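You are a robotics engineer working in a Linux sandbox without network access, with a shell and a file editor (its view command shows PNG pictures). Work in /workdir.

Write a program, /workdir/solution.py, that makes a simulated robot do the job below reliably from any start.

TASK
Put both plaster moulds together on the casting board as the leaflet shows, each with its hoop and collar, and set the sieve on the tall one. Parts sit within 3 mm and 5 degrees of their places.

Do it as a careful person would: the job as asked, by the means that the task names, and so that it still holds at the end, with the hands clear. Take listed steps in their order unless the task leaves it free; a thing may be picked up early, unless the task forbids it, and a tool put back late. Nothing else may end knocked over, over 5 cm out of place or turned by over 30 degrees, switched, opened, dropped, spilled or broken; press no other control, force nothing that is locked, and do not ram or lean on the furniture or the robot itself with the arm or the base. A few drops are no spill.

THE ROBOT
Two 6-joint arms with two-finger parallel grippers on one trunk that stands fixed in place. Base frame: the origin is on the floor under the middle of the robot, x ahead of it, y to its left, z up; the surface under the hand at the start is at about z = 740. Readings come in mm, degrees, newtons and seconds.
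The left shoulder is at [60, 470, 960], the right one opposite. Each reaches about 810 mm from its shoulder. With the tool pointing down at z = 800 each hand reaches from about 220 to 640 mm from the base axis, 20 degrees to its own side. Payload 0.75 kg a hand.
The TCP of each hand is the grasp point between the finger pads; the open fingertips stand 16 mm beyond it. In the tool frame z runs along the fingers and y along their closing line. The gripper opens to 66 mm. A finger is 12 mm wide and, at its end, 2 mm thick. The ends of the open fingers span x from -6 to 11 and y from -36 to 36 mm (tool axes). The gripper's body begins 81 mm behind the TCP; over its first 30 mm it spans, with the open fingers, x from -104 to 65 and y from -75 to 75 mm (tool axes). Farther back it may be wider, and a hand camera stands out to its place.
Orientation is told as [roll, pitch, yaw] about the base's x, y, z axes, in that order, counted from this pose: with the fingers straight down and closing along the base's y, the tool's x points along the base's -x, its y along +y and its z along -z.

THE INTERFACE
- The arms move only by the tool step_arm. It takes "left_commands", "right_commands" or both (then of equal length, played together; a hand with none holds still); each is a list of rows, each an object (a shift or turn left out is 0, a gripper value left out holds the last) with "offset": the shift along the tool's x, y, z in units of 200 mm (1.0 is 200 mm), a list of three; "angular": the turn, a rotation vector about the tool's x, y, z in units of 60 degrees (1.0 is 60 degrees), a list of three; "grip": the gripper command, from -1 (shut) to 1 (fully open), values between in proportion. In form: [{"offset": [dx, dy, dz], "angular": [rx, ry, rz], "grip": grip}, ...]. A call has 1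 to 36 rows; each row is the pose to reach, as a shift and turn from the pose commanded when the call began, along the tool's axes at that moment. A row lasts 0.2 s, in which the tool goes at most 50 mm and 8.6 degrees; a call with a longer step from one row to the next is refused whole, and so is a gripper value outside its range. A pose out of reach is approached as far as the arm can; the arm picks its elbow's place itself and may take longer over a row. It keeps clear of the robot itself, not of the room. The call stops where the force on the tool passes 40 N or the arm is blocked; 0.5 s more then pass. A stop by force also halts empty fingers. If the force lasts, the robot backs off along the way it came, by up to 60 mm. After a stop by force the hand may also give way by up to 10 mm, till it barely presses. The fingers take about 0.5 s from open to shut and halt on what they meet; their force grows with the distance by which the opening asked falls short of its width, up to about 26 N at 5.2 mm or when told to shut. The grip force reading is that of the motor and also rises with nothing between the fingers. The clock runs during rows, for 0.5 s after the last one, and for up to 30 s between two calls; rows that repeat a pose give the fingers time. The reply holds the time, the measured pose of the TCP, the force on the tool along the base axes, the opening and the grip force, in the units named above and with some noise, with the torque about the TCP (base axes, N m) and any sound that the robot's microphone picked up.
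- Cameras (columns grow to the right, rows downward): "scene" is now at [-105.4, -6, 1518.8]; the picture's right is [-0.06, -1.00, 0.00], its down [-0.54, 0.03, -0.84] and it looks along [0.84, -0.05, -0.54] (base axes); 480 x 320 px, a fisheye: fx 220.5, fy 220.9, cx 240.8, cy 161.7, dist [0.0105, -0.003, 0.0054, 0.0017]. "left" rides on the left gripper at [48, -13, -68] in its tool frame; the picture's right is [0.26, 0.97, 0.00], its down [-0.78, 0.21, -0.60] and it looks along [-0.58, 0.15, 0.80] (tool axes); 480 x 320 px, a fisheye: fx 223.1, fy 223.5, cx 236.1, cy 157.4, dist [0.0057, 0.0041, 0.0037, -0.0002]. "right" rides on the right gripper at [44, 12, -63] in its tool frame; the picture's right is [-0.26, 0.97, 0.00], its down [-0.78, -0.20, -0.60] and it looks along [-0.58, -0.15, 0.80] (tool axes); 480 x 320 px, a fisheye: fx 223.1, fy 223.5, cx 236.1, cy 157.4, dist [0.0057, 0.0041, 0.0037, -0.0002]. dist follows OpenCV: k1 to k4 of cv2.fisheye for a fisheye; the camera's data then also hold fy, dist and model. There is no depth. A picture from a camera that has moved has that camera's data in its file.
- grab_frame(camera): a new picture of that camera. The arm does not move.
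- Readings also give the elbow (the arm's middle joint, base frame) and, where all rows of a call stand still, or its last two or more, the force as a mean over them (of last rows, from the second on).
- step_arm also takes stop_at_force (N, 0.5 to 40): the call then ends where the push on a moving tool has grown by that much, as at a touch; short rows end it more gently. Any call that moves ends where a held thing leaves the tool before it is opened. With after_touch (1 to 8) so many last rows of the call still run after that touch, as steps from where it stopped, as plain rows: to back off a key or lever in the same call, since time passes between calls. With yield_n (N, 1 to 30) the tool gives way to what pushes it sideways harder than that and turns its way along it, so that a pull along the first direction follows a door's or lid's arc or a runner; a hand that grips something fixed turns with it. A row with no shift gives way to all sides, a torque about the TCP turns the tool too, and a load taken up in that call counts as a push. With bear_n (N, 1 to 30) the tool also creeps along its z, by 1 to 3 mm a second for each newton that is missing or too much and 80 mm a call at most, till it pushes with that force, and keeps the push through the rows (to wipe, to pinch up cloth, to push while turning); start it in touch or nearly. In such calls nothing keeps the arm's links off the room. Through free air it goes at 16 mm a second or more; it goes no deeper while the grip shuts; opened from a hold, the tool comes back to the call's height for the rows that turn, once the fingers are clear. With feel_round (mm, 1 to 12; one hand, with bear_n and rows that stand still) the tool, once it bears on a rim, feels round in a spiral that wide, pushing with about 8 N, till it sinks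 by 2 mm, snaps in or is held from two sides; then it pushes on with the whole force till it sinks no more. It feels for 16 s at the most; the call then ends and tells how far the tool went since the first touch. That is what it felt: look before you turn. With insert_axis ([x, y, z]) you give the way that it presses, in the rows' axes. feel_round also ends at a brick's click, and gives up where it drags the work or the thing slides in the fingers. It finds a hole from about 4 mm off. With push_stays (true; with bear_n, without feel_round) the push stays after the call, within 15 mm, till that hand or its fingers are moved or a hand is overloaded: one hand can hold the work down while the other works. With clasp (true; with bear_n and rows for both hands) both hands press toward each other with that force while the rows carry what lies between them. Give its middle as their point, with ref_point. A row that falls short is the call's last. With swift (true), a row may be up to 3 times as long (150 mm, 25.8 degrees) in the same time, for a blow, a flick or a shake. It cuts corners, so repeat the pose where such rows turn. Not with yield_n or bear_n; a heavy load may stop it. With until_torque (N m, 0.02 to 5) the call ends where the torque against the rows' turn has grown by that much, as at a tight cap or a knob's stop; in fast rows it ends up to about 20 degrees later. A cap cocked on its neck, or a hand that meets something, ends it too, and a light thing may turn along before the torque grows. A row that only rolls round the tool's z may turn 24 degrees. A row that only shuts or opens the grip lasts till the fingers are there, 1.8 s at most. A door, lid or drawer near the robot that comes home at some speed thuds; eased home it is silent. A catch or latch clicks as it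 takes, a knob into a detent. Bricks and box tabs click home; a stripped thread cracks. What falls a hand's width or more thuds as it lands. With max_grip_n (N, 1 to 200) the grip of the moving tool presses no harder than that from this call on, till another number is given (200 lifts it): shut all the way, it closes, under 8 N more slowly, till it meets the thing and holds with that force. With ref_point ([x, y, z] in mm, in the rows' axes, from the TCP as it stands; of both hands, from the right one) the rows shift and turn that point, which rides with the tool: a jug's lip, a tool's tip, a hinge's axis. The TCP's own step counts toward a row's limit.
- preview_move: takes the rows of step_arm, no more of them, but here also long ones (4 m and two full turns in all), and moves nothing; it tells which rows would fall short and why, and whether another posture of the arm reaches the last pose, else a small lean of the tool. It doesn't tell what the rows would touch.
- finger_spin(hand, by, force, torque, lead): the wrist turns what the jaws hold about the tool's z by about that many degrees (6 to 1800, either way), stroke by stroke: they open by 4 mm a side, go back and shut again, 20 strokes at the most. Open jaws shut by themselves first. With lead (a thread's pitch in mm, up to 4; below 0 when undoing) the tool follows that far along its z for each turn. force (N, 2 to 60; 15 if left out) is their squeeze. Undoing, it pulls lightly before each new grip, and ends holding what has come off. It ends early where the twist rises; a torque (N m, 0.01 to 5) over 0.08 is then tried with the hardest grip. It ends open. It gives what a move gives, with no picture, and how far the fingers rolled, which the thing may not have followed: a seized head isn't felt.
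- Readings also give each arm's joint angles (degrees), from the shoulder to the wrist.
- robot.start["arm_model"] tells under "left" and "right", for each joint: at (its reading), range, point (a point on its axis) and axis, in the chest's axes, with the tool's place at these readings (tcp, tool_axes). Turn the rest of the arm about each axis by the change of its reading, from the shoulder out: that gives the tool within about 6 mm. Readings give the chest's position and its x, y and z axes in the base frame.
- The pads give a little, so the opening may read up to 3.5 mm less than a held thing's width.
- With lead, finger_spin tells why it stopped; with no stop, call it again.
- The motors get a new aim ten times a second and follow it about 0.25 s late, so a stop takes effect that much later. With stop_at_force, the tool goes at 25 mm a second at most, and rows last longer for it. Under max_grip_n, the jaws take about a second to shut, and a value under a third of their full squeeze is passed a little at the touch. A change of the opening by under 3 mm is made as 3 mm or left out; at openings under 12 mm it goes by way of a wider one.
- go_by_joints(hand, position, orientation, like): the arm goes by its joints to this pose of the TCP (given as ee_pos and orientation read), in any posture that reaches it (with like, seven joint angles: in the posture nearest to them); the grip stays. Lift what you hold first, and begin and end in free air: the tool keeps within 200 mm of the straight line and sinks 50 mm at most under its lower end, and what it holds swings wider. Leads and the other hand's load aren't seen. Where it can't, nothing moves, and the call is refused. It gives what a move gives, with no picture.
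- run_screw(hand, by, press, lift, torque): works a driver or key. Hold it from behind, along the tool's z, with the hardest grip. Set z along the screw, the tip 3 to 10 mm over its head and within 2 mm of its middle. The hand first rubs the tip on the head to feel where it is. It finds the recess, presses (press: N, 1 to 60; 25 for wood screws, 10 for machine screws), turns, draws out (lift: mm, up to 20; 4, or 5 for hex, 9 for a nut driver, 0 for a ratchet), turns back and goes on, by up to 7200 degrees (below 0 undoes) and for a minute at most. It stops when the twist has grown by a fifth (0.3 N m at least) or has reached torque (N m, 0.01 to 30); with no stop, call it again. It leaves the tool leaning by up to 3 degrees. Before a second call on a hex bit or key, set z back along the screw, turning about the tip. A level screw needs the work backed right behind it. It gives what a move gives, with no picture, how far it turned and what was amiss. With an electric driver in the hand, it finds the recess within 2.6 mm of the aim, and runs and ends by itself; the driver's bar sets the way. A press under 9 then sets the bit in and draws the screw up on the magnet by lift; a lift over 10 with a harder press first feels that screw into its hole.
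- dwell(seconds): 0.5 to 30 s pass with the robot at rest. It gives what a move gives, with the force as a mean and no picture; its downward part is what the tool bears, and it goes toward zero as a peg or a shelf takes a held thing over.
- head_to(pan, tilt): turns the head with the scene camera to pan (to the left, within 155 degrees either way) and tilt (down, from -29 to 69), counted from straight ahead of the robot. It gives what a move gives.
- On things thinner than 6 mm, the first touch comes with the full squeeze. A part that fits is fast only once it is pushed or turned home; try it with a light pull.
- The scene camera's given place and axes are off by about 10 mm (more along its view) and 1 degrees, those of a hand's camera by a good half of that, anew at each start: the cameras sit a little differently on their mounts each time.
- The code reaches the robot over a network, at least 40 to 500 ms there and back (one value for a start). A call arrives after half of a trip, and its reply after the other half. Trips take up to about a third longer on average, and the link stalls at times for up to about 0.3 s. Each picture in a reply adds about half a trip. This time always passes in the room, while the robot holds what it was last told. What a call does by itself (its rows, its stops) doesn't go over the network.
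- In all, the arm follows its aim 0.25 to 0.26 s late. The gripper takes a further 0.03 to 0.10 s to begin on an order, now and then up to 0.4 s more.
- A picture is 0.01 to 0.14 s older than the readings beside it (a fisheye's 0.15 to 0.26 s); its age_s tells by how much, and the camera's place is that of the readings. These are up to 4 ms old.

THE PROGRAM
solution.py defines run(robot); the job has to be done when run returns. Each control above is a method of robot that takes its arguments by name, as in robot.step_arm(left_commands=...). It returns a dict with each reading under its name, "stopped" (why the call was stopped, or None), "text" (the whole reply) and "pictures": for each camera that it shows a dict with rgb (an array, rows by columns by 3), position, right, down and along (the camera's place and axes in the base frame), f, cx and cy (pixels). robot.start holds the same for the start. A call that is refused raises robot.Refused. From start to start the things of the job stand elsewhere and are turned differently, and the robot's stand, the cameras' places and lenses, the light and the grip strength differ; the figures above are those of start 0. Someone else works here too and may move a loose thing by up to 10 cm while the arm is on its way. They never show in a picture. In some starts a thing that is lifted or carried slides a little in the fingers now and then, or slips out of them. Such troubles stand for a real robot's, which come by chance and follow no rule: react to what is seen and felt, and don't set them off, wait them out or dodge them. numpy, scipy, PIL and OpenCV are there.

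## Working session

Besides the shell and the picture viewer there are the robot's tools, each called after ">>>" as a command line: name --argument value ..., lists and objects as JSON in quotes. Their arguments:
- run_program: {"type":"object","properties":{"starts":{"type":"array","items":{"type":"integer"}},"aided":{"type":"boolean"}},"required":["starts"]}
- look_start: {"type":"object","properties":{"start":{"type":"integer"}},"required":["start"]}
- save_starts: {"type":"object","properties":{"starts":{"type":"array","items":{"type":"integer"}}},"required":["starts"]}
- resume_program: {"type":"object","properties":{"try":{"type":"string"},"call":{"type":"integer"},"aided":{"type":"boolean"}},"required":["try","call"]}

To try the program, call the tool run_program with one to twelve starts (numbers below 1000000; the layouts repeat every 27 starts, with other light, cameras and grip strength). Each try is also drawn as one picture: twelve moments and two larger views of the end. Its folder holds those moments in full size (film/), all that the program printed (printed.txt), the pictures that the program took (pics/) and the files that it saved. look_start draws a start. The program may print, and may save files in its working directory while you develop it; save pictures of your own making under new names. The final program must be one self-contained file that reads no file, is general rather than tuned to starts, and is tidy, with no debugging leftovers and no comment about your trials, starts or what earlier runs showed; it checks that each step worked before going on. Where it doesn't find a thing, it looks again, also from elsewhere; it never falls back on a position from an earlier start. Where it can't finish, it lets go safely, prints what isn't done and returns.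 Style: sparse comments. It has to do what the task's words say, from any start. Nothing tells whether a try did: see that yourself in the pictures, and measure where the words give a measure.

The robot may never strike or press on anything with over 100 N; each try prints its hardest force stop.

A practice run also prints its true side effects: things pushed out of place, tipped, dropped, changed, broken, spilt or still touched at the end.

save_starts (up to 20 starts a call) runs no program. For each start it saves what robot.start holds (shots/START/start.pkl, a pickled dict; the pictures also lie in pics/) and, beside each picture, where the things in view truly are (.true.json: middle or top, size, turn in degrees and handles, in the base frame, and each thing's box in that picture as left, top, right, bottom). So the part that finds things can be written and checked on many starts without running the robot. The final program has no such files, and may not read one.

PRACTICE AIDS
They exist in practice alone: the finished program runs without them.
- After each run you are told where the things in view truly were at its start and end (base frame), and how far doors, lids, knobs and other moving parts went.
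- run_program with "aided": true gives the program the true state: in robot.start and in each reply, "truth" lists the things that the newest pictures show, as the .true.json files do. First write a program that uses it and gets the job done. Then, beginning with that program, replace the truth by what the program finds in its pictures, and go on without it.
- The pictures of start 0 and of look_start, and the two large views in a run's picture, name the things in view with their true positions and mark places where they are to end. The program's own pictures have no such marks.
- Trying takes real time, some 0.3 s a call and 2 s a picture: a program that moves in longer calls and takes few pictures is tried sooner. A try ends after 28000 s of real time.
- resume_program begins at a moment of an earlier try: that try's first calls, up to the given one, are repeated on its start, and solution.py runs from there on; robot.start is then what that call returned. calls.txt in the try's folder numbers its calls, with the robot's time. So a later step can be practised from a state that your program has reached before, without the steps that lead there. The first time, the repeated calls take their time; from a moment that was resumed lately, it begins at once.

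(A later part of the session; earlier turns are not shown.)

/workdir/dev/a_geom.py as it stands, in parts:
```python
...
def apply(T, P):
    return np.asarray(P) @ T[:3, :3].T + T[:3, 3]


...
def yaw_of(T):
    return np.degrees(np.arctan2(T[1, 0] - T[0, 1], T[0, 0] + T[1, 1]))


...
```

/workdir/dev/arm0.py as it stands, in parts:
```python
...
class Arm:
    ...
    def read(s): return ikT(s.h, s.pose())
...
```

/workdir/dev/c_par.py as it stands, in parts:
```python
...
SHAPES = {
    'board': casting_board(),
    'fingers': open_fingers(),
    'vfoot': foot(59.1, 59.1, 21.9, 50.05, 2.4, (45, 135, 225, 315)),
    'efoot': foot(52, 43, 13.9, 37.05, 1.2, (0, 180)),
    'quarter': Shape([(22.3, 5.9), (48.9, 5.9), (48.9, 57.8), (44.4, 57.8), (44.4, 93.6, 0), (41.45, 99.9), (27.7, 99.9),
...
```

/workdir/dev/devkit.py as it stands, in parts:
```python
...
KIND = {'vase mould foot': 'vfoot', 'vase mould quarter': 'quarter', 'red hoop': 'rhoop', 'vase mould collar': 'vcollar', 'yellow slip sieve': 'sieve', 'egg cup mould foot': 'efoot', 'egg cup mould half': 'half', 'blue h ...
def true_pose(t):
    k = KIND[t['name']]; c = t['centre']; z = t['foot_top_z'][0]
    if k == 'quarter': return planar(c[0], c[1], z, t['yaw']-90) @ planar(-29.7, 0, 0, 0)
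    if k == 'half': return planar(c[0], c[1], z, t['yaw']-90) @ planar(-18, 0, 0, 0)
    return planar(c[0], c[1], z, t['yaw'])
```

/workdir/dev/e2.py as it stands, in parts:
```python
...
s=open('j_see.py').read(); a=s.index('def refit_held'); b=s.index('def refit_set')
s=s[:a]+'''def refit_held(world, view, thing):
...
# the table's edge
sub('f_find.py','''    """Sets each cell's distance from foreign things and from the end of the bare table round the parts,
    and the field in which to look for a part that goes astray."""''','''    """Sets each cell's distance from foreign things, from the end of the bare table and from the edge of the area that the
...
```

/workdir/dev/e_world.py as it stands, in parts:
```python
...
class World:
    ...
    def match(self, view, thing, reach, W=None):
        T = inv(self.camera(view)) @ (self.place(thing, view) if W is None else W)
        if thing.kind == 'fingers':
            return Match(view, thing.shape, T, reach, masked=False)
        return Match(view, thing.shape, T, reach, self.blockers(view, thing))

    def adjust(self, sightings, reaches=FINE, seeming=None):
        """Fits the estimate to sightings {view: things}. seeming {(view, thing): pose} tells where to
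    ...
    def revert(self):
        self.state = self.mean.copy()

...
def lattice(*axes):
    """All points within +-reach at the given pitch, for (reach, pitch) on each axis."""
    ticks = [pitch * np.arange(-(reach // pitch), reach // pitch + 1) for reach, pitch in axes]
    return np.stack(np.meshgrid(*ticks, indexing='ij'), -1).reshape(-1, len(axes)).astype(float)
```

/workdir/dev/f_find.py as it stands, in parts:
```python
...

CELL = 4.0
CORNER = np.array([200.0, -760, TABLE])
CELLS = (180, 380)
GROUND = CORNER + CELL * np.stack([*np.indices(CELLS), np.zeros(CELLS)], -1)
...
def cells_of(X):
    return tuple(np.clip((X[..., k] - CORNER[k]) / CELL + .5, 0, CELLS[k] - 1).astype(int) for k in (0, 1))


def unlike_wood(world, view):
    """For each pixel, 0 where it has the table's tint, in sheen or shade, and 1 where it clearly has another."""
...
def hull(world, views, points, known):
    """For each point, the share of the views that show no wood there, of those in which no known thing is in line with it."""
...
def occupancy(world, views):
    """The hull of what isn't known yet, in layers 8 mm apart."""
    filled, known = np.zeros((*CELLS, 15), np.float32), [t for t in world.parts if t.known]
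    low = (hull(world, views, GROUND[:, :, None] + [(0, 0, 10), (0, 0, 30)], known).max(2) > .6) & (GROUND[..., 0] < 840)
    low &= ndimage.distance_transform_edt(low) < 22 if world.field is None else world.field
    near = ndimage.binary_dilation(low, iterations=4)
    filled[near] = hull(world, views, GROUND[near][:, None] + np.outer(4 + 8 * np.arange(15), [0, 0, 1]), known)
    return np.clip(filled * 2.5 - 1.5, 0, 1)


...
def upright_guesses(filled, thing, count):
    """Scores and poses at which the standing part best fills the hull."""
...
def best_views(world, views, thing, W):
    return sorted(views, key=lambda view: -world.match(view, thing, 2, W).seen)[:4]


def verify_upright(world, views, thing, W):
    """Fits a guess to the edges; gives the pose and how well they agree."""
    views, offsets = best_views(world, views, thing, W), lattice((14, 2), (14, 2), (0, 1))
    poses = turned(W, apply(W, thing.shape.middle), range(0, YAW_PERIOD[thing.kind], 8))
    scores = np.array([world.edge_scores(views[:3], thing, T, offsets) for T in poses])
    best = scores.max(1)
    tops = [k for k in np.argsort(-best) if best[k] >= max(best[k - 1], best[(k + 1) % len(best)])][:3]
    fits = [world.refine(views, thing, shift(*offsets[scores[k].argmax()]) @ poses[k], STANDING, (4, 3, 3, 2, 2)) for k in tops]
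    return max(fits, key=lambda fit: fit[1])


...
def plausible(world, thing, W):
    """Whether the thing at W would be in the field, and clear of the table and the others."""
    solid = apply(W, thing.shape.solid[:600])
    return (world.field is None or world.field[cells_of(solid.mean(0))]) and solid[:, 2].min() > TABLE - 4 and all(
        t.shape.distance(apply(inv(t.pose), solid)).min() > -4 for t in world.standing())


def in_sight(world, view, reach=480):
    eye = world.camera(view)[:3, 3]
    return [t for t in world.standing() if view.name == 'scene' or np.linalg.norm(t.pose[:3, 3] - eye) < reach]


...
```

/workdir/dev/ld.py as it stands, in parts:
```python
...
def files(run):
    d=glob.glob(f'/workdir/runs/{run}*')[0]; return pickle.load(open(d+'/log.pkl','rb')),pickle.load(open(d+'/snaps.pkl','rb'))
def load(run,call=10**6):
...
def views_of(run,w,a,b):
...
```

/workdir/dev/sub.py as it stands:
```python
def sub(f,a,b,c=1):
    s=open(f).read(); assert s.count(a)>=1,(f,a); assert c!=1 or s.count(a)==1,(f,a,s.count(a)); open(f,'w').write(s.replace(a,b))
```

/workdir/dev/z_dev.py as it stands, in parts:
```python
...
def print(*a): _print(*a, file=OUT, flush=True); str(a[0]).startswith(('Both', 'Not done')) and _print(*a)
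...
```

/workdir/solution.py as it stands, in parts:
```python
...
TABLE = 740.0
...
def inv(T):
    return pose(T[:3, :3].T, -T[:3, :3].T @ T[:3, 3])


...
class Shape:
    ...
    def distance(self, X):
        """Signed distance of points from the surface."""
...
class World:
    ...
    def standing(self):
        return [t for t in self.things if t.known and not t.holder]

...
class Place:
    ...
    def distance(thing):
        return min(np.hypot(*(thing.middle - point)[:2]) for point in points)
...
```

```bash
cd /workdir/dev; cat z_dev.py; echo -----; cat devkit.py; echo ----; cat build.py; head -40 ../runs/029_start152/dev.txt
```

```text
from j_job import *
from devkit import *
import pickle, traceback, time
np.set_printoptions(suppress=True, linewidth=220, precision=1)
LOG = []; T0 = time.time(); DEV = dict(truth=[], n=0, t=0, calls=0)
_print = print; OUT = open('dev.txt', 'w')
def say(*a): _print(f"[{DEV['calls']} {DEV['t']:.0f}s]", *a, file=OUT, flush=True)
def print(*a): _print(*a, file=OUT, flush=True); str(a[0]).startswith(('Both', 'Not done')) and _print(*a)
class Rec:
    def __init__(s, r): s.r = r; s.start = r.start; s.Refused = r.Refused
    def __getattr__(s, name):
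        f = getattr(s.r, name)
        def g(**kw):
            rep = f(**kw); DEV['calls'] += 1; DEV['t'] = rep.get('time', DEV['t'])
            if rep.get('truth'): DEV['truth'] = rep['truth']
            tx = rep.get('text', '')
            if rep.get('stopped') or 'sound' in tx or 'out of reach' in tx or 'would meet' in tx: say('TEXT', name, rep.get('stopped'), [l for l in tx.split('\n') if not l.startswith(('left_', 'right_', 'chest', 'head', 'time'))])
            LOG.append((name, kw, dict(rep))); return rep
        return g
def overlay(w, v, label, s=2):
    im = cv2.resize(v.rgb.astype(np.uint8), None, fx=s, fy=s, interpolation=cv2.INTER_CUBIC)
    for t in w.things:
        if t.known and t.holder in (None, v.name) and t.kind != 'fingers':
            m = w.match(v, t, 2); uv = m.spots - m.offsets[:, None] * m.normals
            for u in (uv + .5) * s - .5: cv2.circle(im, (int(round(u[0] * 8)), int(round(u[1] * 8))), 7, (255, 0, 255) if t.holder else (0, 255, 0), -1, cv2.LINE_AA, 3)
    im = np.ascontiguousarray(im if v.name == 'scene' else im[::-1, ::-1]); cv2.putText(im, label, (3, 18), 0, .7, (255, 255, 0), 2); return im
def truth_of(t, W):
    c = [(np.linalg.norm(np.array(x['centre']) - apply(W, t.shape.middle)), i) for i, x in enumerate(DEV['truth']) if KIND.get(x['name']) == t.kind]
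    return DEV['truth'][min(c)[1]] if c else None
def wrapm(cls, name):
    def deco(f):
        old = getattr(cls, name); setattr(cls, name, lambda self, *a, **k: f(old, self, *a, **k))
    return deco
_observe = observe
def observe(w, view, *a, **k):
    before = {t: t.pose for t in w.parts if t.known}
    _observe(w, view, *a, **k); DEV['n'] += 1
    r = agreements(w, view, [t for t in w.parts if t.holder == view.name] + in_sight(w, view, 380))
    say(f'look{DEV["n"]}', ' '.join(f'{t.kind[:2]}{"*" if t.holder else ""}:{q:.2f}' for t, q in r.items()), 'play', np.array2string(view.play, precision=2))
    for t in before:
        if t.known:
            d = untwist(inv(before[t] @ shift(*t.shape.middle)) @ t.pose @ shift(*t.shape.middle))
            if t.holder or abs(d).max() > .8: say('     moved', t.kind, d)
        else: say('LOST', t.kind)
    cv2.imwrite(f'v{DEV["n"]:03d}.jpg', overlay(w, view, str(DEV['n']))[..., ::-1])
@wrapm(Arm, 'settle')
def _(old, arm, T, point=(0, 0, 0), *a, **k):
    m = arm.miss(T, point); c = DEV['calls']; old(arm, T, point, *a, **k); say('  settle', m, '->', arm.miss(T, point), DEV['calls'] - c)
@wrapm(Job, 'pick')
def _(old, job, move, *a, **k):
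    say('PICK', move.thing.kind, move.side, 'at', move.thing.middle, 'lean %.0f w %.1f cost %.1f' % (np.degrees(np.arccos(-move.grasp.pose[2, 2])), move.grasp.width, move.cost), 'to', move.goal[:3, 3], f'real {time.time()-T0:.0f}')
    old(job, move, *a, **k); say('  width', job.arms[move.side].width, 'inhand-nominal', untwist(move.thing.pose @ move.grasp.pose))
@wrapm(Job, 'put')
def _(old, job, move):
    old(job, move); t = move.thing; x = truth_of(t, t.pose); place = move.place; goal = move.end
    say('  PUT', t.kind, 'table' if not place else 'ok' if place.checked else 'doubt', 'error', untwist(inv(goal @ shift(*t.shape.middle)) @ t.pose @ shift(*t.shape.middle)), 'est', t.middle, 'truth', x and (x['centre'], x['yaw'], x['tilt']))
@wrapm(Job, 'survey')
def _(old, job):
    old(job); say('survey', f'real {time.time()-T0:.0f}', 'board', untwist(job.world.board.pose), 'missing', [t.kind for t in job.missing()])
    for h in SIDES: say(job.world.state[job.world.slots[h]])
@wrapm(Job, 'search')
def _(old, job):
    lost = job.missing(); old(job); say('SEARCH', [(t.kind, t.known and (t.middle.round(), round(tilt_of(t.pose)))) for t in lost | job.missing()])
@wrapm(Job, 'inspect')
def _(old, job, place):
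    P = [(p, p.thing) for p in job.places if p.thing and not p.checked]
    try: old(job, place)
    finally: say('INSPECT', [(p.kind, round(float(p.error(job.world, t)), 2)) for p, t in P if p.checked or not p.thing])
@wrapm(Job, 'lower')
def _(old, job, arm, move, al):
    r = old(job, arm, move, al); say('  SEAT', r, arm.miss(move.hand(0), move.thing.foot) - np.r_[move.aim, 0, 0, 0], 'J', arm.joints, 'aim', move.aim[:2]); return r
@wrapm(Job, 'true_up')
def _(old, job, arm, move):
    f = lambda: np.r_[move.place.stray(job.world, arm.tool @ move.thing.pose) @ move.end[:2, :2], wrap(yaw_of(inv(move.end) @ arm.tool @ move.thing.pose))]
    a, c = f(), DEV['calls']; old(job, arm, move); say('  SNUG', move.thing.kind, a, f(), DEV['calls'] - c)
def snap(job):
    w = job.world
    return dict(state=w.state.copy(), cov=w.cov.copy(), things=[(t.kind, t.known, t.holder, getattr(t, 'anchor', None), getattr(t, 'rest', None)) for t in w.things], clutter=w.clutter.astype(np.float16), bare=w.bare.astype(np.float16), failed=list(w.failed), field=w.field, inland=w.inland.astype(np.float16),
        arms={s: (a.joints.copy(), a.play.copy(), a.width) for s, a in job.arms.items()}, placed=[p.thing and w.things.index(p.thing) for p in job.places], hints=list(job.hints))
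SNAPS = []
@wrapm(Job, 'advance')
def _(old, job):
    if job.world.clutter is not None and not (SNAPS and SNAPS[-1][0] == DEV['calls']): SNAPS.append((DEV['calls'], snap(job)))
    return old(job)
def run(robot):
    try:
        job = Job(Rec(robot))
        try: job.work()
        finally: job.finish()
    except Exception: say(traceback.format_exc()[-500:]); _print('CRASH')
    pickle.dump(dict(start=robot.start, log=LOG), open('log.pkl', 'wb')); pickle.dump(SNAPS, open('snaps.pkl', 'wb')); say(f'end real {time.time()-T0:.0f}')
-----
from a_geom import *
KIND = {'vase mould foot': 'vfoot', 'vase mould quarter': 'quarter', 'red hoop': 'rhoop', 'vase mould collar': 'vcollar', 'yellow slip sieve': 'sieve', 'egg cup mould foot': 'efoot', 'egg cup mould half': 'half', 'blue hoop': 'bhoop', 'egg cup mould collar': 'ecollar'}
def true_pose(t):
    k = KIND[t['name']]; c = t['centre']; z = t['foot_top_z'][0]
    if k == 'quarter': return planar(c[0], c[1], z, t['yaw']-90) @ planar(-29.7, 0, 0, 0)
    if k == 'half': return planar(c[0], c[1], z, t['yaw']-90) @ planar(-18, 0, 0, 0)
    return planar(c[0], c[1], z, t['yaw'])
----
import sys,re
mods='a_geom b_shape c_par d_view e_world f_find g_plan h_moves i_arm j_see j_job'.split()+([] if 'final' in sys.argv else ['devkit','z_dev']+sys.argv[1:])
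out=''
for m in mods:
    s=re.sub(r'^from ([a-z]_\w+|devkit) import \*\n','',open(f'/workdir/dev/{m}.py').read(),flags=re.M)
    out+=('\n#DEV\n' if m=='devkit' else '')+s
open('/workdir/solution.py','w').write(out)
[61 143s] survey real 347 board [574.8 -48.4 740.    0.    0.    0.4] missing ['efoot']
[61 143s] [ 1.   0.2 -0.6 -2.1  2.3 -0.8  0.1  6.8 -2.9 -0.4  0.1 -0.4  2.  -0.4 -1.1]
[61 143s] [ 1.4 -0.1  0.5 -3.7 -1.5  1.4 -0.1 -1.4 -4.1 -0.2 -0.1 -0.2 -0.8  1.8 -0.2]
[118 303s] SEARCH [('efoot', False)]
[118 303s] PICK vfoot left at [669.2 206.5 755.7] lean 35 w 44.0 cost 6.9 to [574.3  21.6 756. ] real 468
[123 342s] look1 bo:0.90 vf:0.62 rh:0.78 play [-0.11  0.03  0.02 -0.05 -0.05  0.  ]
[129 352s] look2 bo:0.79 vf:0.60 rh:0.74 play [-0.11  0.    0.01 -0.02  0.01  0.  ]
[129 352s]   settle [ 0.4 -0.3  0.9 -0.1 -0.2 -0. ] -> [ 0.4 -0.3  0.9 -0.1 -0.2 -0. ] 0
[130 355s]   settle [ 0.7 -0.4 -0.4 -0.2 -0.3  0.1] -> [ 0.7 -0.4 -0.4 -0.2 -0.3  0.1] 0
[134 361s] look3 vf*:0.53 bo:0.94 rh:0.72 play [-0.08  0.03  0.01 -0.03 -0.01 -0.01]
[134 361s]      moved vfoot [ 0.1  0.2  0.1 -0.2 -0.3 -0.1]
[134 361s]   width 43.0 inhand-nominal [ 0.4  0.3  0.2  0.2 -0.4 -0.1]
[138 371s] look4 vf*:0.56 bo:0.83 play [0.   0.06 0.05 0.02 0.02 0.02]
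[138 371s]      moved vfoot [ 0.   0.1  0.  -0.1 -0.1 -0.1]
[143 380s] look5 vf*:0.58 bo:0.80 play [-0.03 -0.05 -0.06  0.   -0.05  0.01]
[143 380s]      moved vfoot [ 0.  -0.  -0.   0.1  0.   0. ]
[146 384s]   settle [ 1.5 -0.3  2.8 -0.  -0.3  0. ] -> [-0.5  0.1  1.1  0.1  0.4  0.2] 1
[148 385s] look6 vf*:0.59 bo:0.80 play [-0.02 -0.05 -0.03 -0.01 -0.02 -0.01]
[148 385s]      moved vfoot [-0. -0. -0.  0.  0.  0.]
[148 385s]   settle [-0.6  0.1  0.6  0.2  0.4 -0. ] -> [-0.6  0.1  0.6  0.2  0.4 -0. ] 0
[153 391s] look7 vf*:0.57 bo:0.82 play [-0.02 -0.02 -0.04 -0.03 -0.04 -0.03]
[153 391s]      moved vfoot [-0.1  0.1  0.1  0.3  0.8 -0.1]
[153 391s]   SEAT True [-0.1 -0.5 -0.2  0.4  0.2 -0.2] J [-47.   71.1  39.8  27.8  38.1 -43.5] aim [-1.   0.5]
[154 393s]   SNUG vfoot [0.2 0.4 0.1] [0.2 0.4 0.1] 0
[161 405s] look8 bo:0.93 vf:0.61 vc:0.77 play [-0.01 -0.05 -0.02  0.01 -0.01 -0.  ]
[161 405s]      moved vfoot [ 0.1 -0.2  0.9 -0.1 -0.1 -0. ]
[161 405s]   PUT vfoot ok error [-0.7  0.5  0.2  0.  -0.2  0.1] est [573.7  22.1 772. ] truth ([574.0, 21.0, 772.0], -90.0, 0)
found no way to bring the egg cup foot
[219 542s] SEARCH [('efoot', False)]
found no way to bring the egg cup foot
[276 699s] SEARCH [('efoot', False)]
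found no way to bring the egg cup foot
[333 855s] SEARCH [('efoot', (array([ 679., -291.,  755.]), 0))]
[333 855s] PICK efoot right at [ 679.1 -291.3  755.1] lean 25 w 28.0 cost 4.9 to [ 608. -304.  740.] real 896
[337 892s] look9 bo:0.87 ef:0.70 bh:0.77 play [-0.06 -0.03 -0.05  0.   -0.05  0.05]
[341 899s] look10 bo:0.74 ef:0.73 bh:0.72 play [-0.07 -0.06 -0.01  0.02 -0.02  0.02]
[341 899s]   settle [ 0.6  0.4  0.8 -0.4  0.2 -0. ] -> [ 0.6  0.4  0.8 -0.4  0.2 -0. ] 0
[342 901s]   settle [ 0.2  1.1  0.7 -0.1 -0.3  0.2] -> [ 0.2  1.1  0.7 -0.1 -0.3  0.2] 0
[346 908s] look11 ef*:0.71 bo:0.80 bh:0.75 play [-0.06 -0.02 -0.05 -0.01 -0.04  0.  ]
[346 908s]      moved efoot [ 0.5  0.3  0.3  0.   0.  -0.2]
```

```bash
cd /workdir/dev; export OMP_NUM_THREADS=1 OPENBLAS_NUM_THREADS=1; cat > t64.py <<'E'
from ld import *
import f_find
run=sys.argv[1]; a=int(sys.argv[2])
L,S=files(run); w,places,s,k=load(run,a); V=views_of(run,w,0,k)[-17:]
w.field=None
w.adjust({v:in_sight(w,v) for v in V}); w.revert(); miss=[t for t in w.parts if not t.known]; print(k,[t.kind for t in miss])
T=[x for _,_,rep in L['log'][:k] for x in rep.get('truth') or []]
for t in miss:
    filled=occupancy(w,V)
    for score,W in upright_guesses(filled,t,15):
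        W2,a=verify_upright(w,V,t,W); print('up',round(float(score),2),apply(W,t.shape.middle),round(yaw_of(W)),'->',apply(W2,t.shape.middle),round(yaw_of(W2)),round(a,2))
    x=[x for x in T if KIND.get(x['name'])==t.kind][-1]; W=true_pose(x); print(x['centre'],x['yaw'])
    W2,a=verify_upright(w,V,t,W); print('true',apply(W2,t.shape.middle),round(yaw_of(W2)),a, plausible(w,t,W2))
    ims=[]
    for v in best_views(w,V,t,W2):
        m=w.match(v,t,2,W2); uv=m.spots-m.offsets[:,None]*m.normals; c=np.clip(uv.mean(0).astype(int),[70,70],[410,250]); 
        raw=cv2.resize(v.rgb[c[1]-70:c[1]+70,c[0]-70:c[0]+70].astype(np.uint8),None,fx=2.5,fy=2.5,interpolation=cv2.INTER_CUBIC); im=raw.copy()
        for u in (uv-c+70.5)*2.5: cv2.circle(im,tuple(u.astype(int).tolist()),1,(0,255,0),-1)
        ul=cv2.resize((255*unlike_wood(w,v)[c[1]-70:c[1]+70,c[0]-70:c[0]+70]).astype(np.uint8),None,fx=2.5,fy=2.5)
        ims.append(np.vstack([raw,im,np.dstack([ul]*3)]))
    cv2.imwrite('/workdir/tmp/a.png',np.hstack(ims)[...,::-1])
    known=[t for t in w.parts if t.known]
    h=hull(w,V,GROUND[:,:,None]+[(0,0,10),(0,0,30)],known).max(2); low=(h>.6)&(GROUND[...,0]<840); d=ndimage.distance_transform_edt(low)
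    im=np.dstack([h*255,(low&(d<22))*255,filled[...,1]*255]).astype(np.uint8); cv2.circle(im,tuple(int(c) for c in cells_of(W[:3,3]))[::-1],14,(255,255,255))
    cv2.imwrite('/workdir/tmp/b.png',cv2.resize(im[::-1,::-1],None,fx=3,fy=3,interpolation=cv2.INTER_NEAREST))
E
time python3 t64.py 029_start152 61
```

```text
61 ['efoot']
up 0.52 [ 700.  -300.   755.9] 90 -> [ 686.3 -301.4  755.7] -99 0.34
up 0.47 [804.  184.  755.9] 0 -> [802.2 171.5 755.9] 97 0.27
up 0.45 [ 820.  -152.   755.9] 90 -> [ 807.8 -147.8  755.8] 91 0.24
up 0.45 [288.  616.  755.9] 150 -> [276.8 604.3 755.8] -180 0.03
up 0.41 [432.  652.  755.9] 105 -> [417.6 650.4 755.9] -144 0.14
up 0.4 [556.  660.  755.9] 105 -> [544.6 671.9 755.9] -180 0.17
up 0.39 [804.   88.  755.9] 0 -> [805.   78.8 755.9] 92 0.26
up 0.39 [804.    0.  755.9] 0 -> [814.9 -14.3 755.8] 1 0.21
up 0.38 [804.  684.  755.9] 0 -> [815.4 668.4 755.9] 128 0.13
up 0.38 [804.   48.  755.9] 0 -> [815.6  62.  755.9] 0 0.29
up 0.38 [636.  656.  755.9] 105 -> [645.4 642.  755.8] -135 0.11
up 0.38 [732.  656.  755.9] 105 -> [738.  672.8 755.7] -180 0.15
up 0.38 [696.  656.  755.9] 105 -> [687.  672.3 755.8] -180 0.14
up 0.38 [788.  744.  755.9] 15 -> [774.  757.7 755.9] 15 0.04
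up 0.38 [788.  748.  755.9] 15 -> [774.  757.7 755.9] 15 0.04
[677.0, -294.0, 756.0] -9.0
true [ 678.9 -291.5  755.3] -9 0.6133122019821192 True
real	0m13.906s
user	0m13.316s
sys	0m0.287s
```

View /workdir/tmp/a.png

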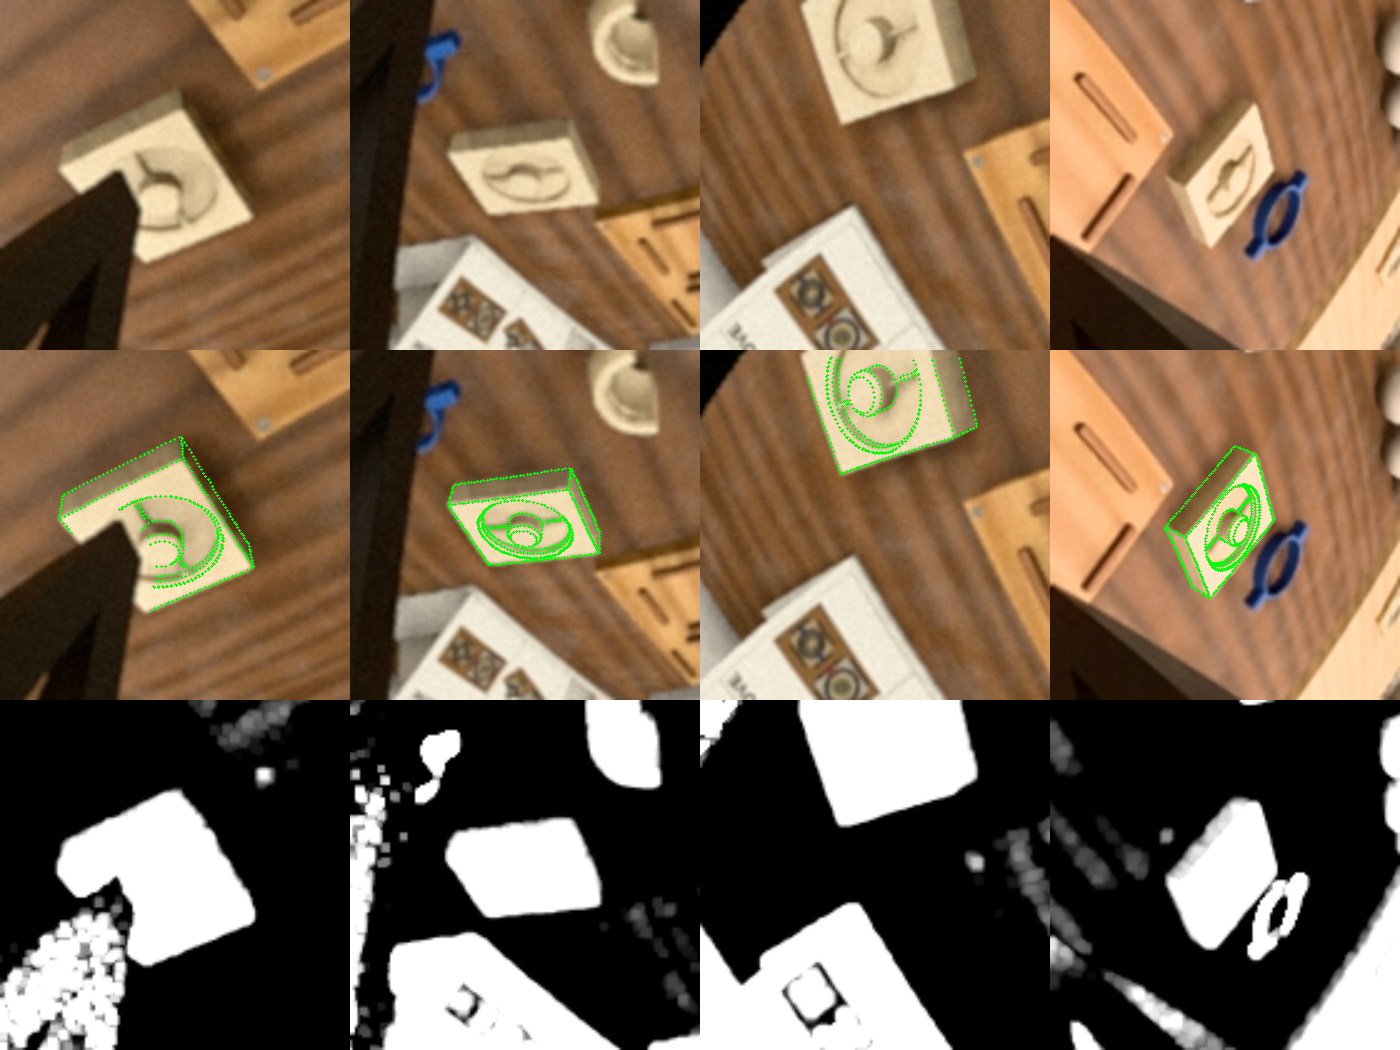

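View /workdir/tmp/b.png

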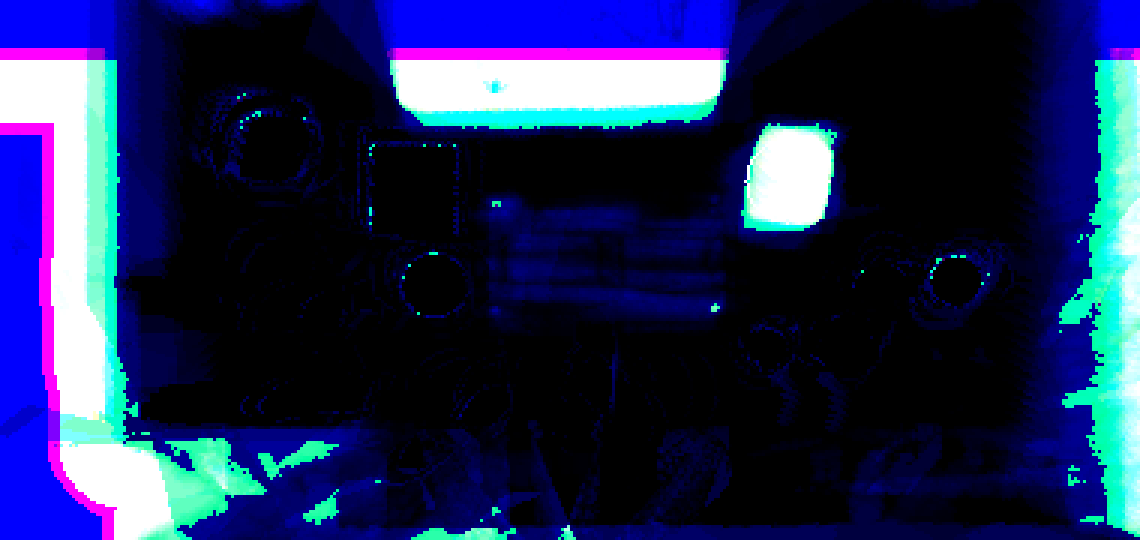

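```bash
cd /workdir/dev; export OMP_NUM_THREADS=1 OPENBLAS_NUM_THREADS=1; cat ds.py; python3 t64.py 029_start158 61 | head -30; grep -h "survey" ../runs/02[789]*/dev.txt | grep -v "missing \[\]"
```

```text
"""Survey data set: calibrated world + views + truth."""
from ld import *
import os
KINDS=['board','fingers','fingers']+[p.kind for s in leaflet() for p in s]
SETS='017_start22 020_start23 020_start3 023_start30 023_start33 023_start34 023_start37 023_start38 023_start42 023_start46 023_start49 025_start19 025_start26 025_start28 025_start32 025_start39'.split()
def raw(name):
    L=pickle.load(open(f'/workdir/runs/{name}/log.pkl','rb')); st=L['start']; log=L['log']; mount={s:inv(read_pose(st,s))@camera_pose(st['pictures'][s]) for s in SIDES}
    G=[(k['camera'],r) for n,k,r in log if n=='grab_frame'][:17]
    return [(n,r['pictures'][n],mount.get(n)) for n,r in G],list({tuple(t['centre']):t for n,r in G for t in r.get('truth') or []}.values())
def make(name):
    f=f'/workdir/tmp/ds_{name}.pkl'
    if not os.path.exists(f):
        G,T=raw(name); w=World(KINDS); V=[View(n,p,m,66) if n in SIDES else View(n,p) for n,p,m in G]; [w.mask(v) for v in V]
        ok=calibrate(w,V)
        pickle.dump((G,T,ok,w.state,w.mean,w.cov,w.posterior,[(t.known,t.holder,getattr(t,'anchor',None),getattr(t,'rest',None)) for t in w.things],[v.play for v in V]),open(f,'wb'))
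    G,T,ok,state,mean,cov,post,things,plays=pickle.load(open(f,'rb')); w=World(KINDS); w.state,w.mean,w.cov,w.posterior=state,mean,cov,post
    for t,x in zip(w.things,things): t.known,t.holder,t.anchor,t.rest=x
    V=[View(n,p,m,66) if n in SIDES else View(n,p) for n,p,m in G]
    for v,p in zip(V,plays): v.play=p; w.mask(v)
    return w,V,T
def put_truth(w,T):
    for x in T:
        if x['name'] in KIND:
            t=next((t for t in w.parts if t.kind==KIND[x['name']] and not t.known),None)
            if t: t.put(true_pose(x),STANDING)
def _m(n):
    try: w,V,T=make(n); return n,len(V),sum(t['name'] in KIND for t in T),w.board.pose[:2,3].round()
    except Exception as e: return n,repr(e)
if __name__=='__main__':
    from multiprocessing import Pool
    for r in Pool(2).imap(_m,sys.argv[1:] or SETS): print(r,flush=True)
61 ['efoot']
up 0.6 [ 616.  -252.   755.9] 105 -> [ 599.3 -253.9  754.8] -165 0.41
up 0.47 [428.  716.  755.9] 15 -> [421.3 720.8 755.7] -180 0.19
up 0.42 [724.  148.  755.9] 0 -> [738.1 134.1 755.7] 1 0.33
up 0.42 [ 804.  -200.   755.9] 75 -> [ 818.3 -185.6  755.8] -178 0.37
up 0.41 [ 764.  -188.   755.9] 90 -> [ 772.1 -177.3  755.9] 98 0.33
up 0.41 [800.  164.  755.9] 0 -> [786.  154.7 755.9] 8 0.25
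up 0.41 [516.  696.  755.9] 90 -> [517.9 699.  755.8] 180 0.15
up 0.4 [236.  692.  755.9] 120 -> [244.6 676.9 755.8] -134 0.1
up 0.39 [812.  720.  755.9] 90 -> [804.1 730.7 755.8] 91 0.12
up 0.38 [296.  712.  755.9] 15 -> [310.8 720.7 755.8] -180 0.17
up 0.37 [292.  744.  755.9] 0 -> [310.1 721.6 755.8] 2 0.15
up 0.36 [ 804.  -720.   755.9] 0 -> [ 811.4 -730.5  755.8] 94 0.28
up 0.36 [804.   64.  755.9] 0 -> [789.6  78.4 755.9] 176 0.21
up 0.36 [ 804.  -132.   755.9] 165 -> [ 806.5 -146.1  755.8] -90 0.34
up 0.36 [732.  696.  755.9] 105 -> [739.9 680.5 755.8] 129 0.13
[597.0, -253.0, 756.0] -164.0
true [ 596.7 -254.3  754.4] -164 0.6920862212162845 True
[61 163s] survey real 236 board [573.5 -50.6 740.    0.   -0.    0.3] missing ['efoot']
[61 143s] survey real 347 board [574.8 -48.4 740.    0.    0.    0.4] missing ['efoot']
[61 164s] survey real 295 board [475.1  -0.7 740.    0.    0.   -0. ] missing ['efoot']
```

```bash
cd /workdir/dev; export OMP_NUM_THREADS=1 OPENBLAS_NUM_THREADS=1; grep -l "missing \['efoot" ../runs/02[789]*/dev.txt
python3 - <<'E'
from sub import sub
sub('f_find.py', """    views, offsets = best_views(world, views, thing, W), lattice((14, 2), (14, 2), (0, 1))
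""", """    views, offsets = best_views(world, views, thing, W), lattice(*[(.45 * thing.shape.radius, 2.3)] * 2, (0, 1))
""")
from f_find import *
print({k:round(s.radius) for k,s in SHAPES.items()})
E
(time python3 t47.py 029_start152 029_start158 029_start153 029_start154 029_start155 029_start157 029_start159 029_start161 027_start71 028_start146 028_start150 028_start151) 2>&1 | cut -c1-260
```

```text
../runs/027_start71/dev.txt
../runs/029_start152/dev.txt
../runs/029_start158/dev.txt
{'board': 176, 'fingers': 115, 'vfoot': 87, 'efoot': 71, 'quarter': 60, 'half': 52, 'rhoop': 71, 'bhoop': 59, 'vcollar': 45, 'ecollar': 32, 'sieve': 36}
029_start152 44s vf0.62 ef0.59 ha0.63 ha0.56 qu0.64 qu0.61 qu0.58 qu0.55 bh0.68 rh0.66 ec0.56 vc0.60 si0.71 | false [(0.45, 'half', [859.0, -113.0, 770.0])]
029_start158 47s vf0.73 ef0.68 ha0.66 ha0.62 qu0.74 qu0.73 qu0.68 qu0.63 bh0.67 rh0.71 ec0.63 vc0.75 si0.68 | false [(0.45, 'efoot', [657.0, 288.0, 756.0])]
029_start153 58s vf0.64 ef0.51 ha0.74 ha0.62 qu0.71 qu0.65 qu0.61 qu0.63 bh0.57 rh0.72 ec0.50 vc0.63 si0.73 | false [(0.38, 'bhoop', [790.0, -33.0, 748.0])]
029_start154 61s vf0.62 ef0.60 ha0.68 ha0.67 qu0.57 qu0.58 qu0.64 qu0.53 bh0.82 rh0.76 ec0.62 vc0.54 si0.81 | false [(0.46, 'quarter', [864.0, 507.0, 793.0])]
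029_start155 46s vf0.61 ef0.72 ha0.62 ha0.69 qu0.71 qu0.68 qu0.66 qu0.67 bh0.77 rh0.63 ec0.68 vc0.63 si0.76 | false [(0.4, 'quarter', [879.0, 526.0, 793.0])]
029_start157 65s vf0.64 ef0.58 ha0.71 ha0.71 qu0.67 qu0.66 qu0.59 qu0.56 bh0.66 rh0.74 ec0.66 vc0.61 si0.73 | false [(0.43, 'quarter', [862.0, 510.0, 793.0])]
029_start159 34s vf0.64 ef0.73 ha0.72 ha0.69 qu0.70 qu0.68 qu0.70 qu0.68 bh0.85 rh0.61 ec0.65 vc0.73 si0.84 | false [(0.44, 'vfoot', [829.0, -796.0, 756.0])]
029_start161 52s vf0.54 ef0.59 ha0.65 ha0.57 qu0.65 qu0.62 qu0.56 qu0.57 bh0.71 rh0.62 ec0.61 vc0.57 si0.80 | false [(0.35, 'bhoop', [768.0, -299.0, 748.0])]
027_start71 53s vf0.62 ef0.60 ha0.65 ha0.57 qu0.63 qu0.58 qu0.60 qu0.60 bh0.72 rh0.72 ec0.57 vc0.58 si0.73 | false [(0.49, 'half', [854.0, -116.0, 770.0])]
028_start146 56s vf0.60 ef0.61 ha0.62 ha0.63 qu0.65 qu0.66 qu0.60 qu0.62 bh0.73 rh0.63 ec0.57 vc0.62 si0.82 | false [(0.38, 'efoot', [606.0, 247.0, 756.0])]
028_start150 34s vf0.64 ef0.69 ha0.69 ha0.70 qu0.68 qu0.68 qu0.65 qu0.67 bh0.79 rh0.69 ec0.62 vc0.73 si0.82 | false [(0.44, 'ecollar', [485.0, -416.0, 752.0])]
028_start151 50s vf0.66 ef0.61 ha0.76 ha0.66 qu0.80 qu0.64 qu0.64 qu0.61 bh0.68 rh0.62 ec0.62 vc0.73 si0.68 | false [(0.51, 'quarter', [865.0, 620.0, 793.0])]

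real	5m18.840s
user	8m57.105s
sys	0m12.850s
```

```bash
cd /workdir/dev; export OMP_NUM_THREADS=1 OPENBLAS_NUM_THREADS=1
python3 - <<'E'
from sub import sub
sub('f_find.py', """CELL = 4.0
""", """CELL, FARTHEST = 4.0, 840
""")
sub('f_find.py', "(GROUND[..., 0] < 840)", "(GROUND[..., 0] < FARTHEST)")
sub('f_find.py', """    return (world.field is None or world.field[cells_of(solid.mean(0))]) and solid[:, 2].min() > TABLE - 4 and all(
        t.shape.distance(apply(inv(t.pose), solid)).min() > -4 for t in world.standing())
""", """    inside = solid[:, 0].mean() < FARTHEST and (world.field is None or world.field[cells_of(solid.mean(0))])
    return inside and solid[:, 2].min() > TABLE - 4 and all(t.shape.distance(apply(inv(t.pose), solid)).min() > -4 for t in world.standing())
""")
E
python3 build.py; python3 -c "
import ast;ast.parse(open('/workdir/solution.py').read())"; cat summ.py; cat t63.py
```

```text
import sys,glob,re
for d in sorted(glob.glob(f'/workdir/runs/{sys.argv[1]}*')):
    L=open(d+('/dev.txt' if __import__('os').path.exists(d+'/dev.txt') else '/printed.txt')).read().split('\n'); L=[l for i,l in enumerate(L) if l!=L[i-1]]; print('==',d.split('/')[-1]); line=''
    for l in L:
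        m=re.match(r'\[(\d+) (\d+)s\]\s*(.*)',l)
        if not m:
            if l.strip(' .'): line+=' <<'+l.strip()[:90]+'>>'
            continue
        c,t,x=m.groups()
        if x.startswith('PICK'): w=x.split(); line+=f' |{c}:{w[1][:2]}{w[2][0].upper()}'+re.search(r'lean (\d+)',x).group(1)+('c' if w[1]=='quarter' and float(re.search(r' w (\S+)',x).group(1))>50 else '')
        elif x.startswith('SEAT False'): line+=' x'
        elif x.startswith('PUT'):
            e=[float(a) for a in re.search(r'error \[(.*?)\]',x).group(1).split()]; tl=re.search(r', (\d+)\)$',x)
            line+={'table':'_','ok':'','doubt':'?'}[x.split()[2]]
            if max(map(abs,e))>3 or tl and int(tl.group(1))>1: line+=f' E{e} tilt{tl and tl.group(1)}'
        elif x.startswith('INSPECT'): line+=' I'+','.join(a[:2]+b for a,b in re.findall(r"'(\w+)', ([\d.]+)",x))
        elif x.startswith(('SEARCH','LOST')): line+=' '+re.sub(r'array|[\s\']','',x)
        elif x.startswith('TEXT'): line+=' '+x[5:85]
        elif x.startswith('end'): line+=f' END {t}s '+x[4:]
        elif x.startswith(('Traceback','"','File')) or 'Error' in x: line+=' '+x[:80]
    print(line)
"""Final absolute errors: truth and estimate."""
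from ld import *
NOM=dict(vfoot=70,quarter=70,rhoop=70,vcollar=70,sieve=70,efoot=-80,half=-80,bhoop=-80,ecollar=-80)
R=[]
for d in sorted(sum((glob.glob(f'/workdir/runs/{r}_start*') for r in sys.argv[1:]),[])):
    run=d.split('/')[-1]; w,places,s,k=load(run); L,_=files(run)
    B=w.board.pose; b=np.array([round((B[0,3]-25)/50)*50+25,round(B[1,3]/50)*50]); last={}
    for _,_,rep in L['log'][-150:]:
        for x in rep.get('truth') or []:
            if x['name'] in KIND: last[(KIND[x['name']],round(x['yaw']/90)%4 if KIND[x['name']] in('half','quarter') else 0)]=x
    o=''
    for p in places:
        if not p.thing: continue
        t=p.thing; E=inv(B)@t.pose; e=apply(E,t.shape.middle)[:2]
        x=min([x for (k,_),x in last.items() if k==p.kind],key=lambda x:np.hypot(*(np.array(x['centre'][:2])-b-e)),default=None)
        if not x: continue
        nom=apply(planar(0,NOM[p.kind],0,p.yaw),t.shape.middle)[:2]; tr=np.array(x['centre'][:2])-b-nom; e=e-nom
        if np.hypot(*tr)>8: continue
        ty=wrap(x['yaw'],90); ey=wrap(yaw_of(E),90); R.append((p.kind,*tr,*e,ty,ey))
        if np.hypot(*tr)>1.9 or (YAW_PERIOD[p.kind]>1 and abs(ty)>2): o+=f' {p.kind[:2]} true{tr} est{e}'+(f' yaw {ty:.0f}/{ey:.1f}' if YAW_PERIOD[p.kind]>1 else '')
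    print(run,o); files.cache_clear()
for k in NOM:
    A=np.array([r[1:] for r in R if r[0]==k]); print(k,len(A),'true rms',np.sqrt((A[:,:2]**2).mean(0)).round(2).tolist(),'max %.1f'%np.hypot(A[:,0],A[:,1]).max(),'est-true mean',(A[:,2:4]-A[:,:2]).mean(0).round(2).tolist(),'sd',(A[:,2:4]-A[:,:2]).std(0).round(2).tolist(),'yaw rms %.1f'%np.sqrt((A[:,4]**2).mean()) if YAW_PERIOD[k]>1 else '')
```

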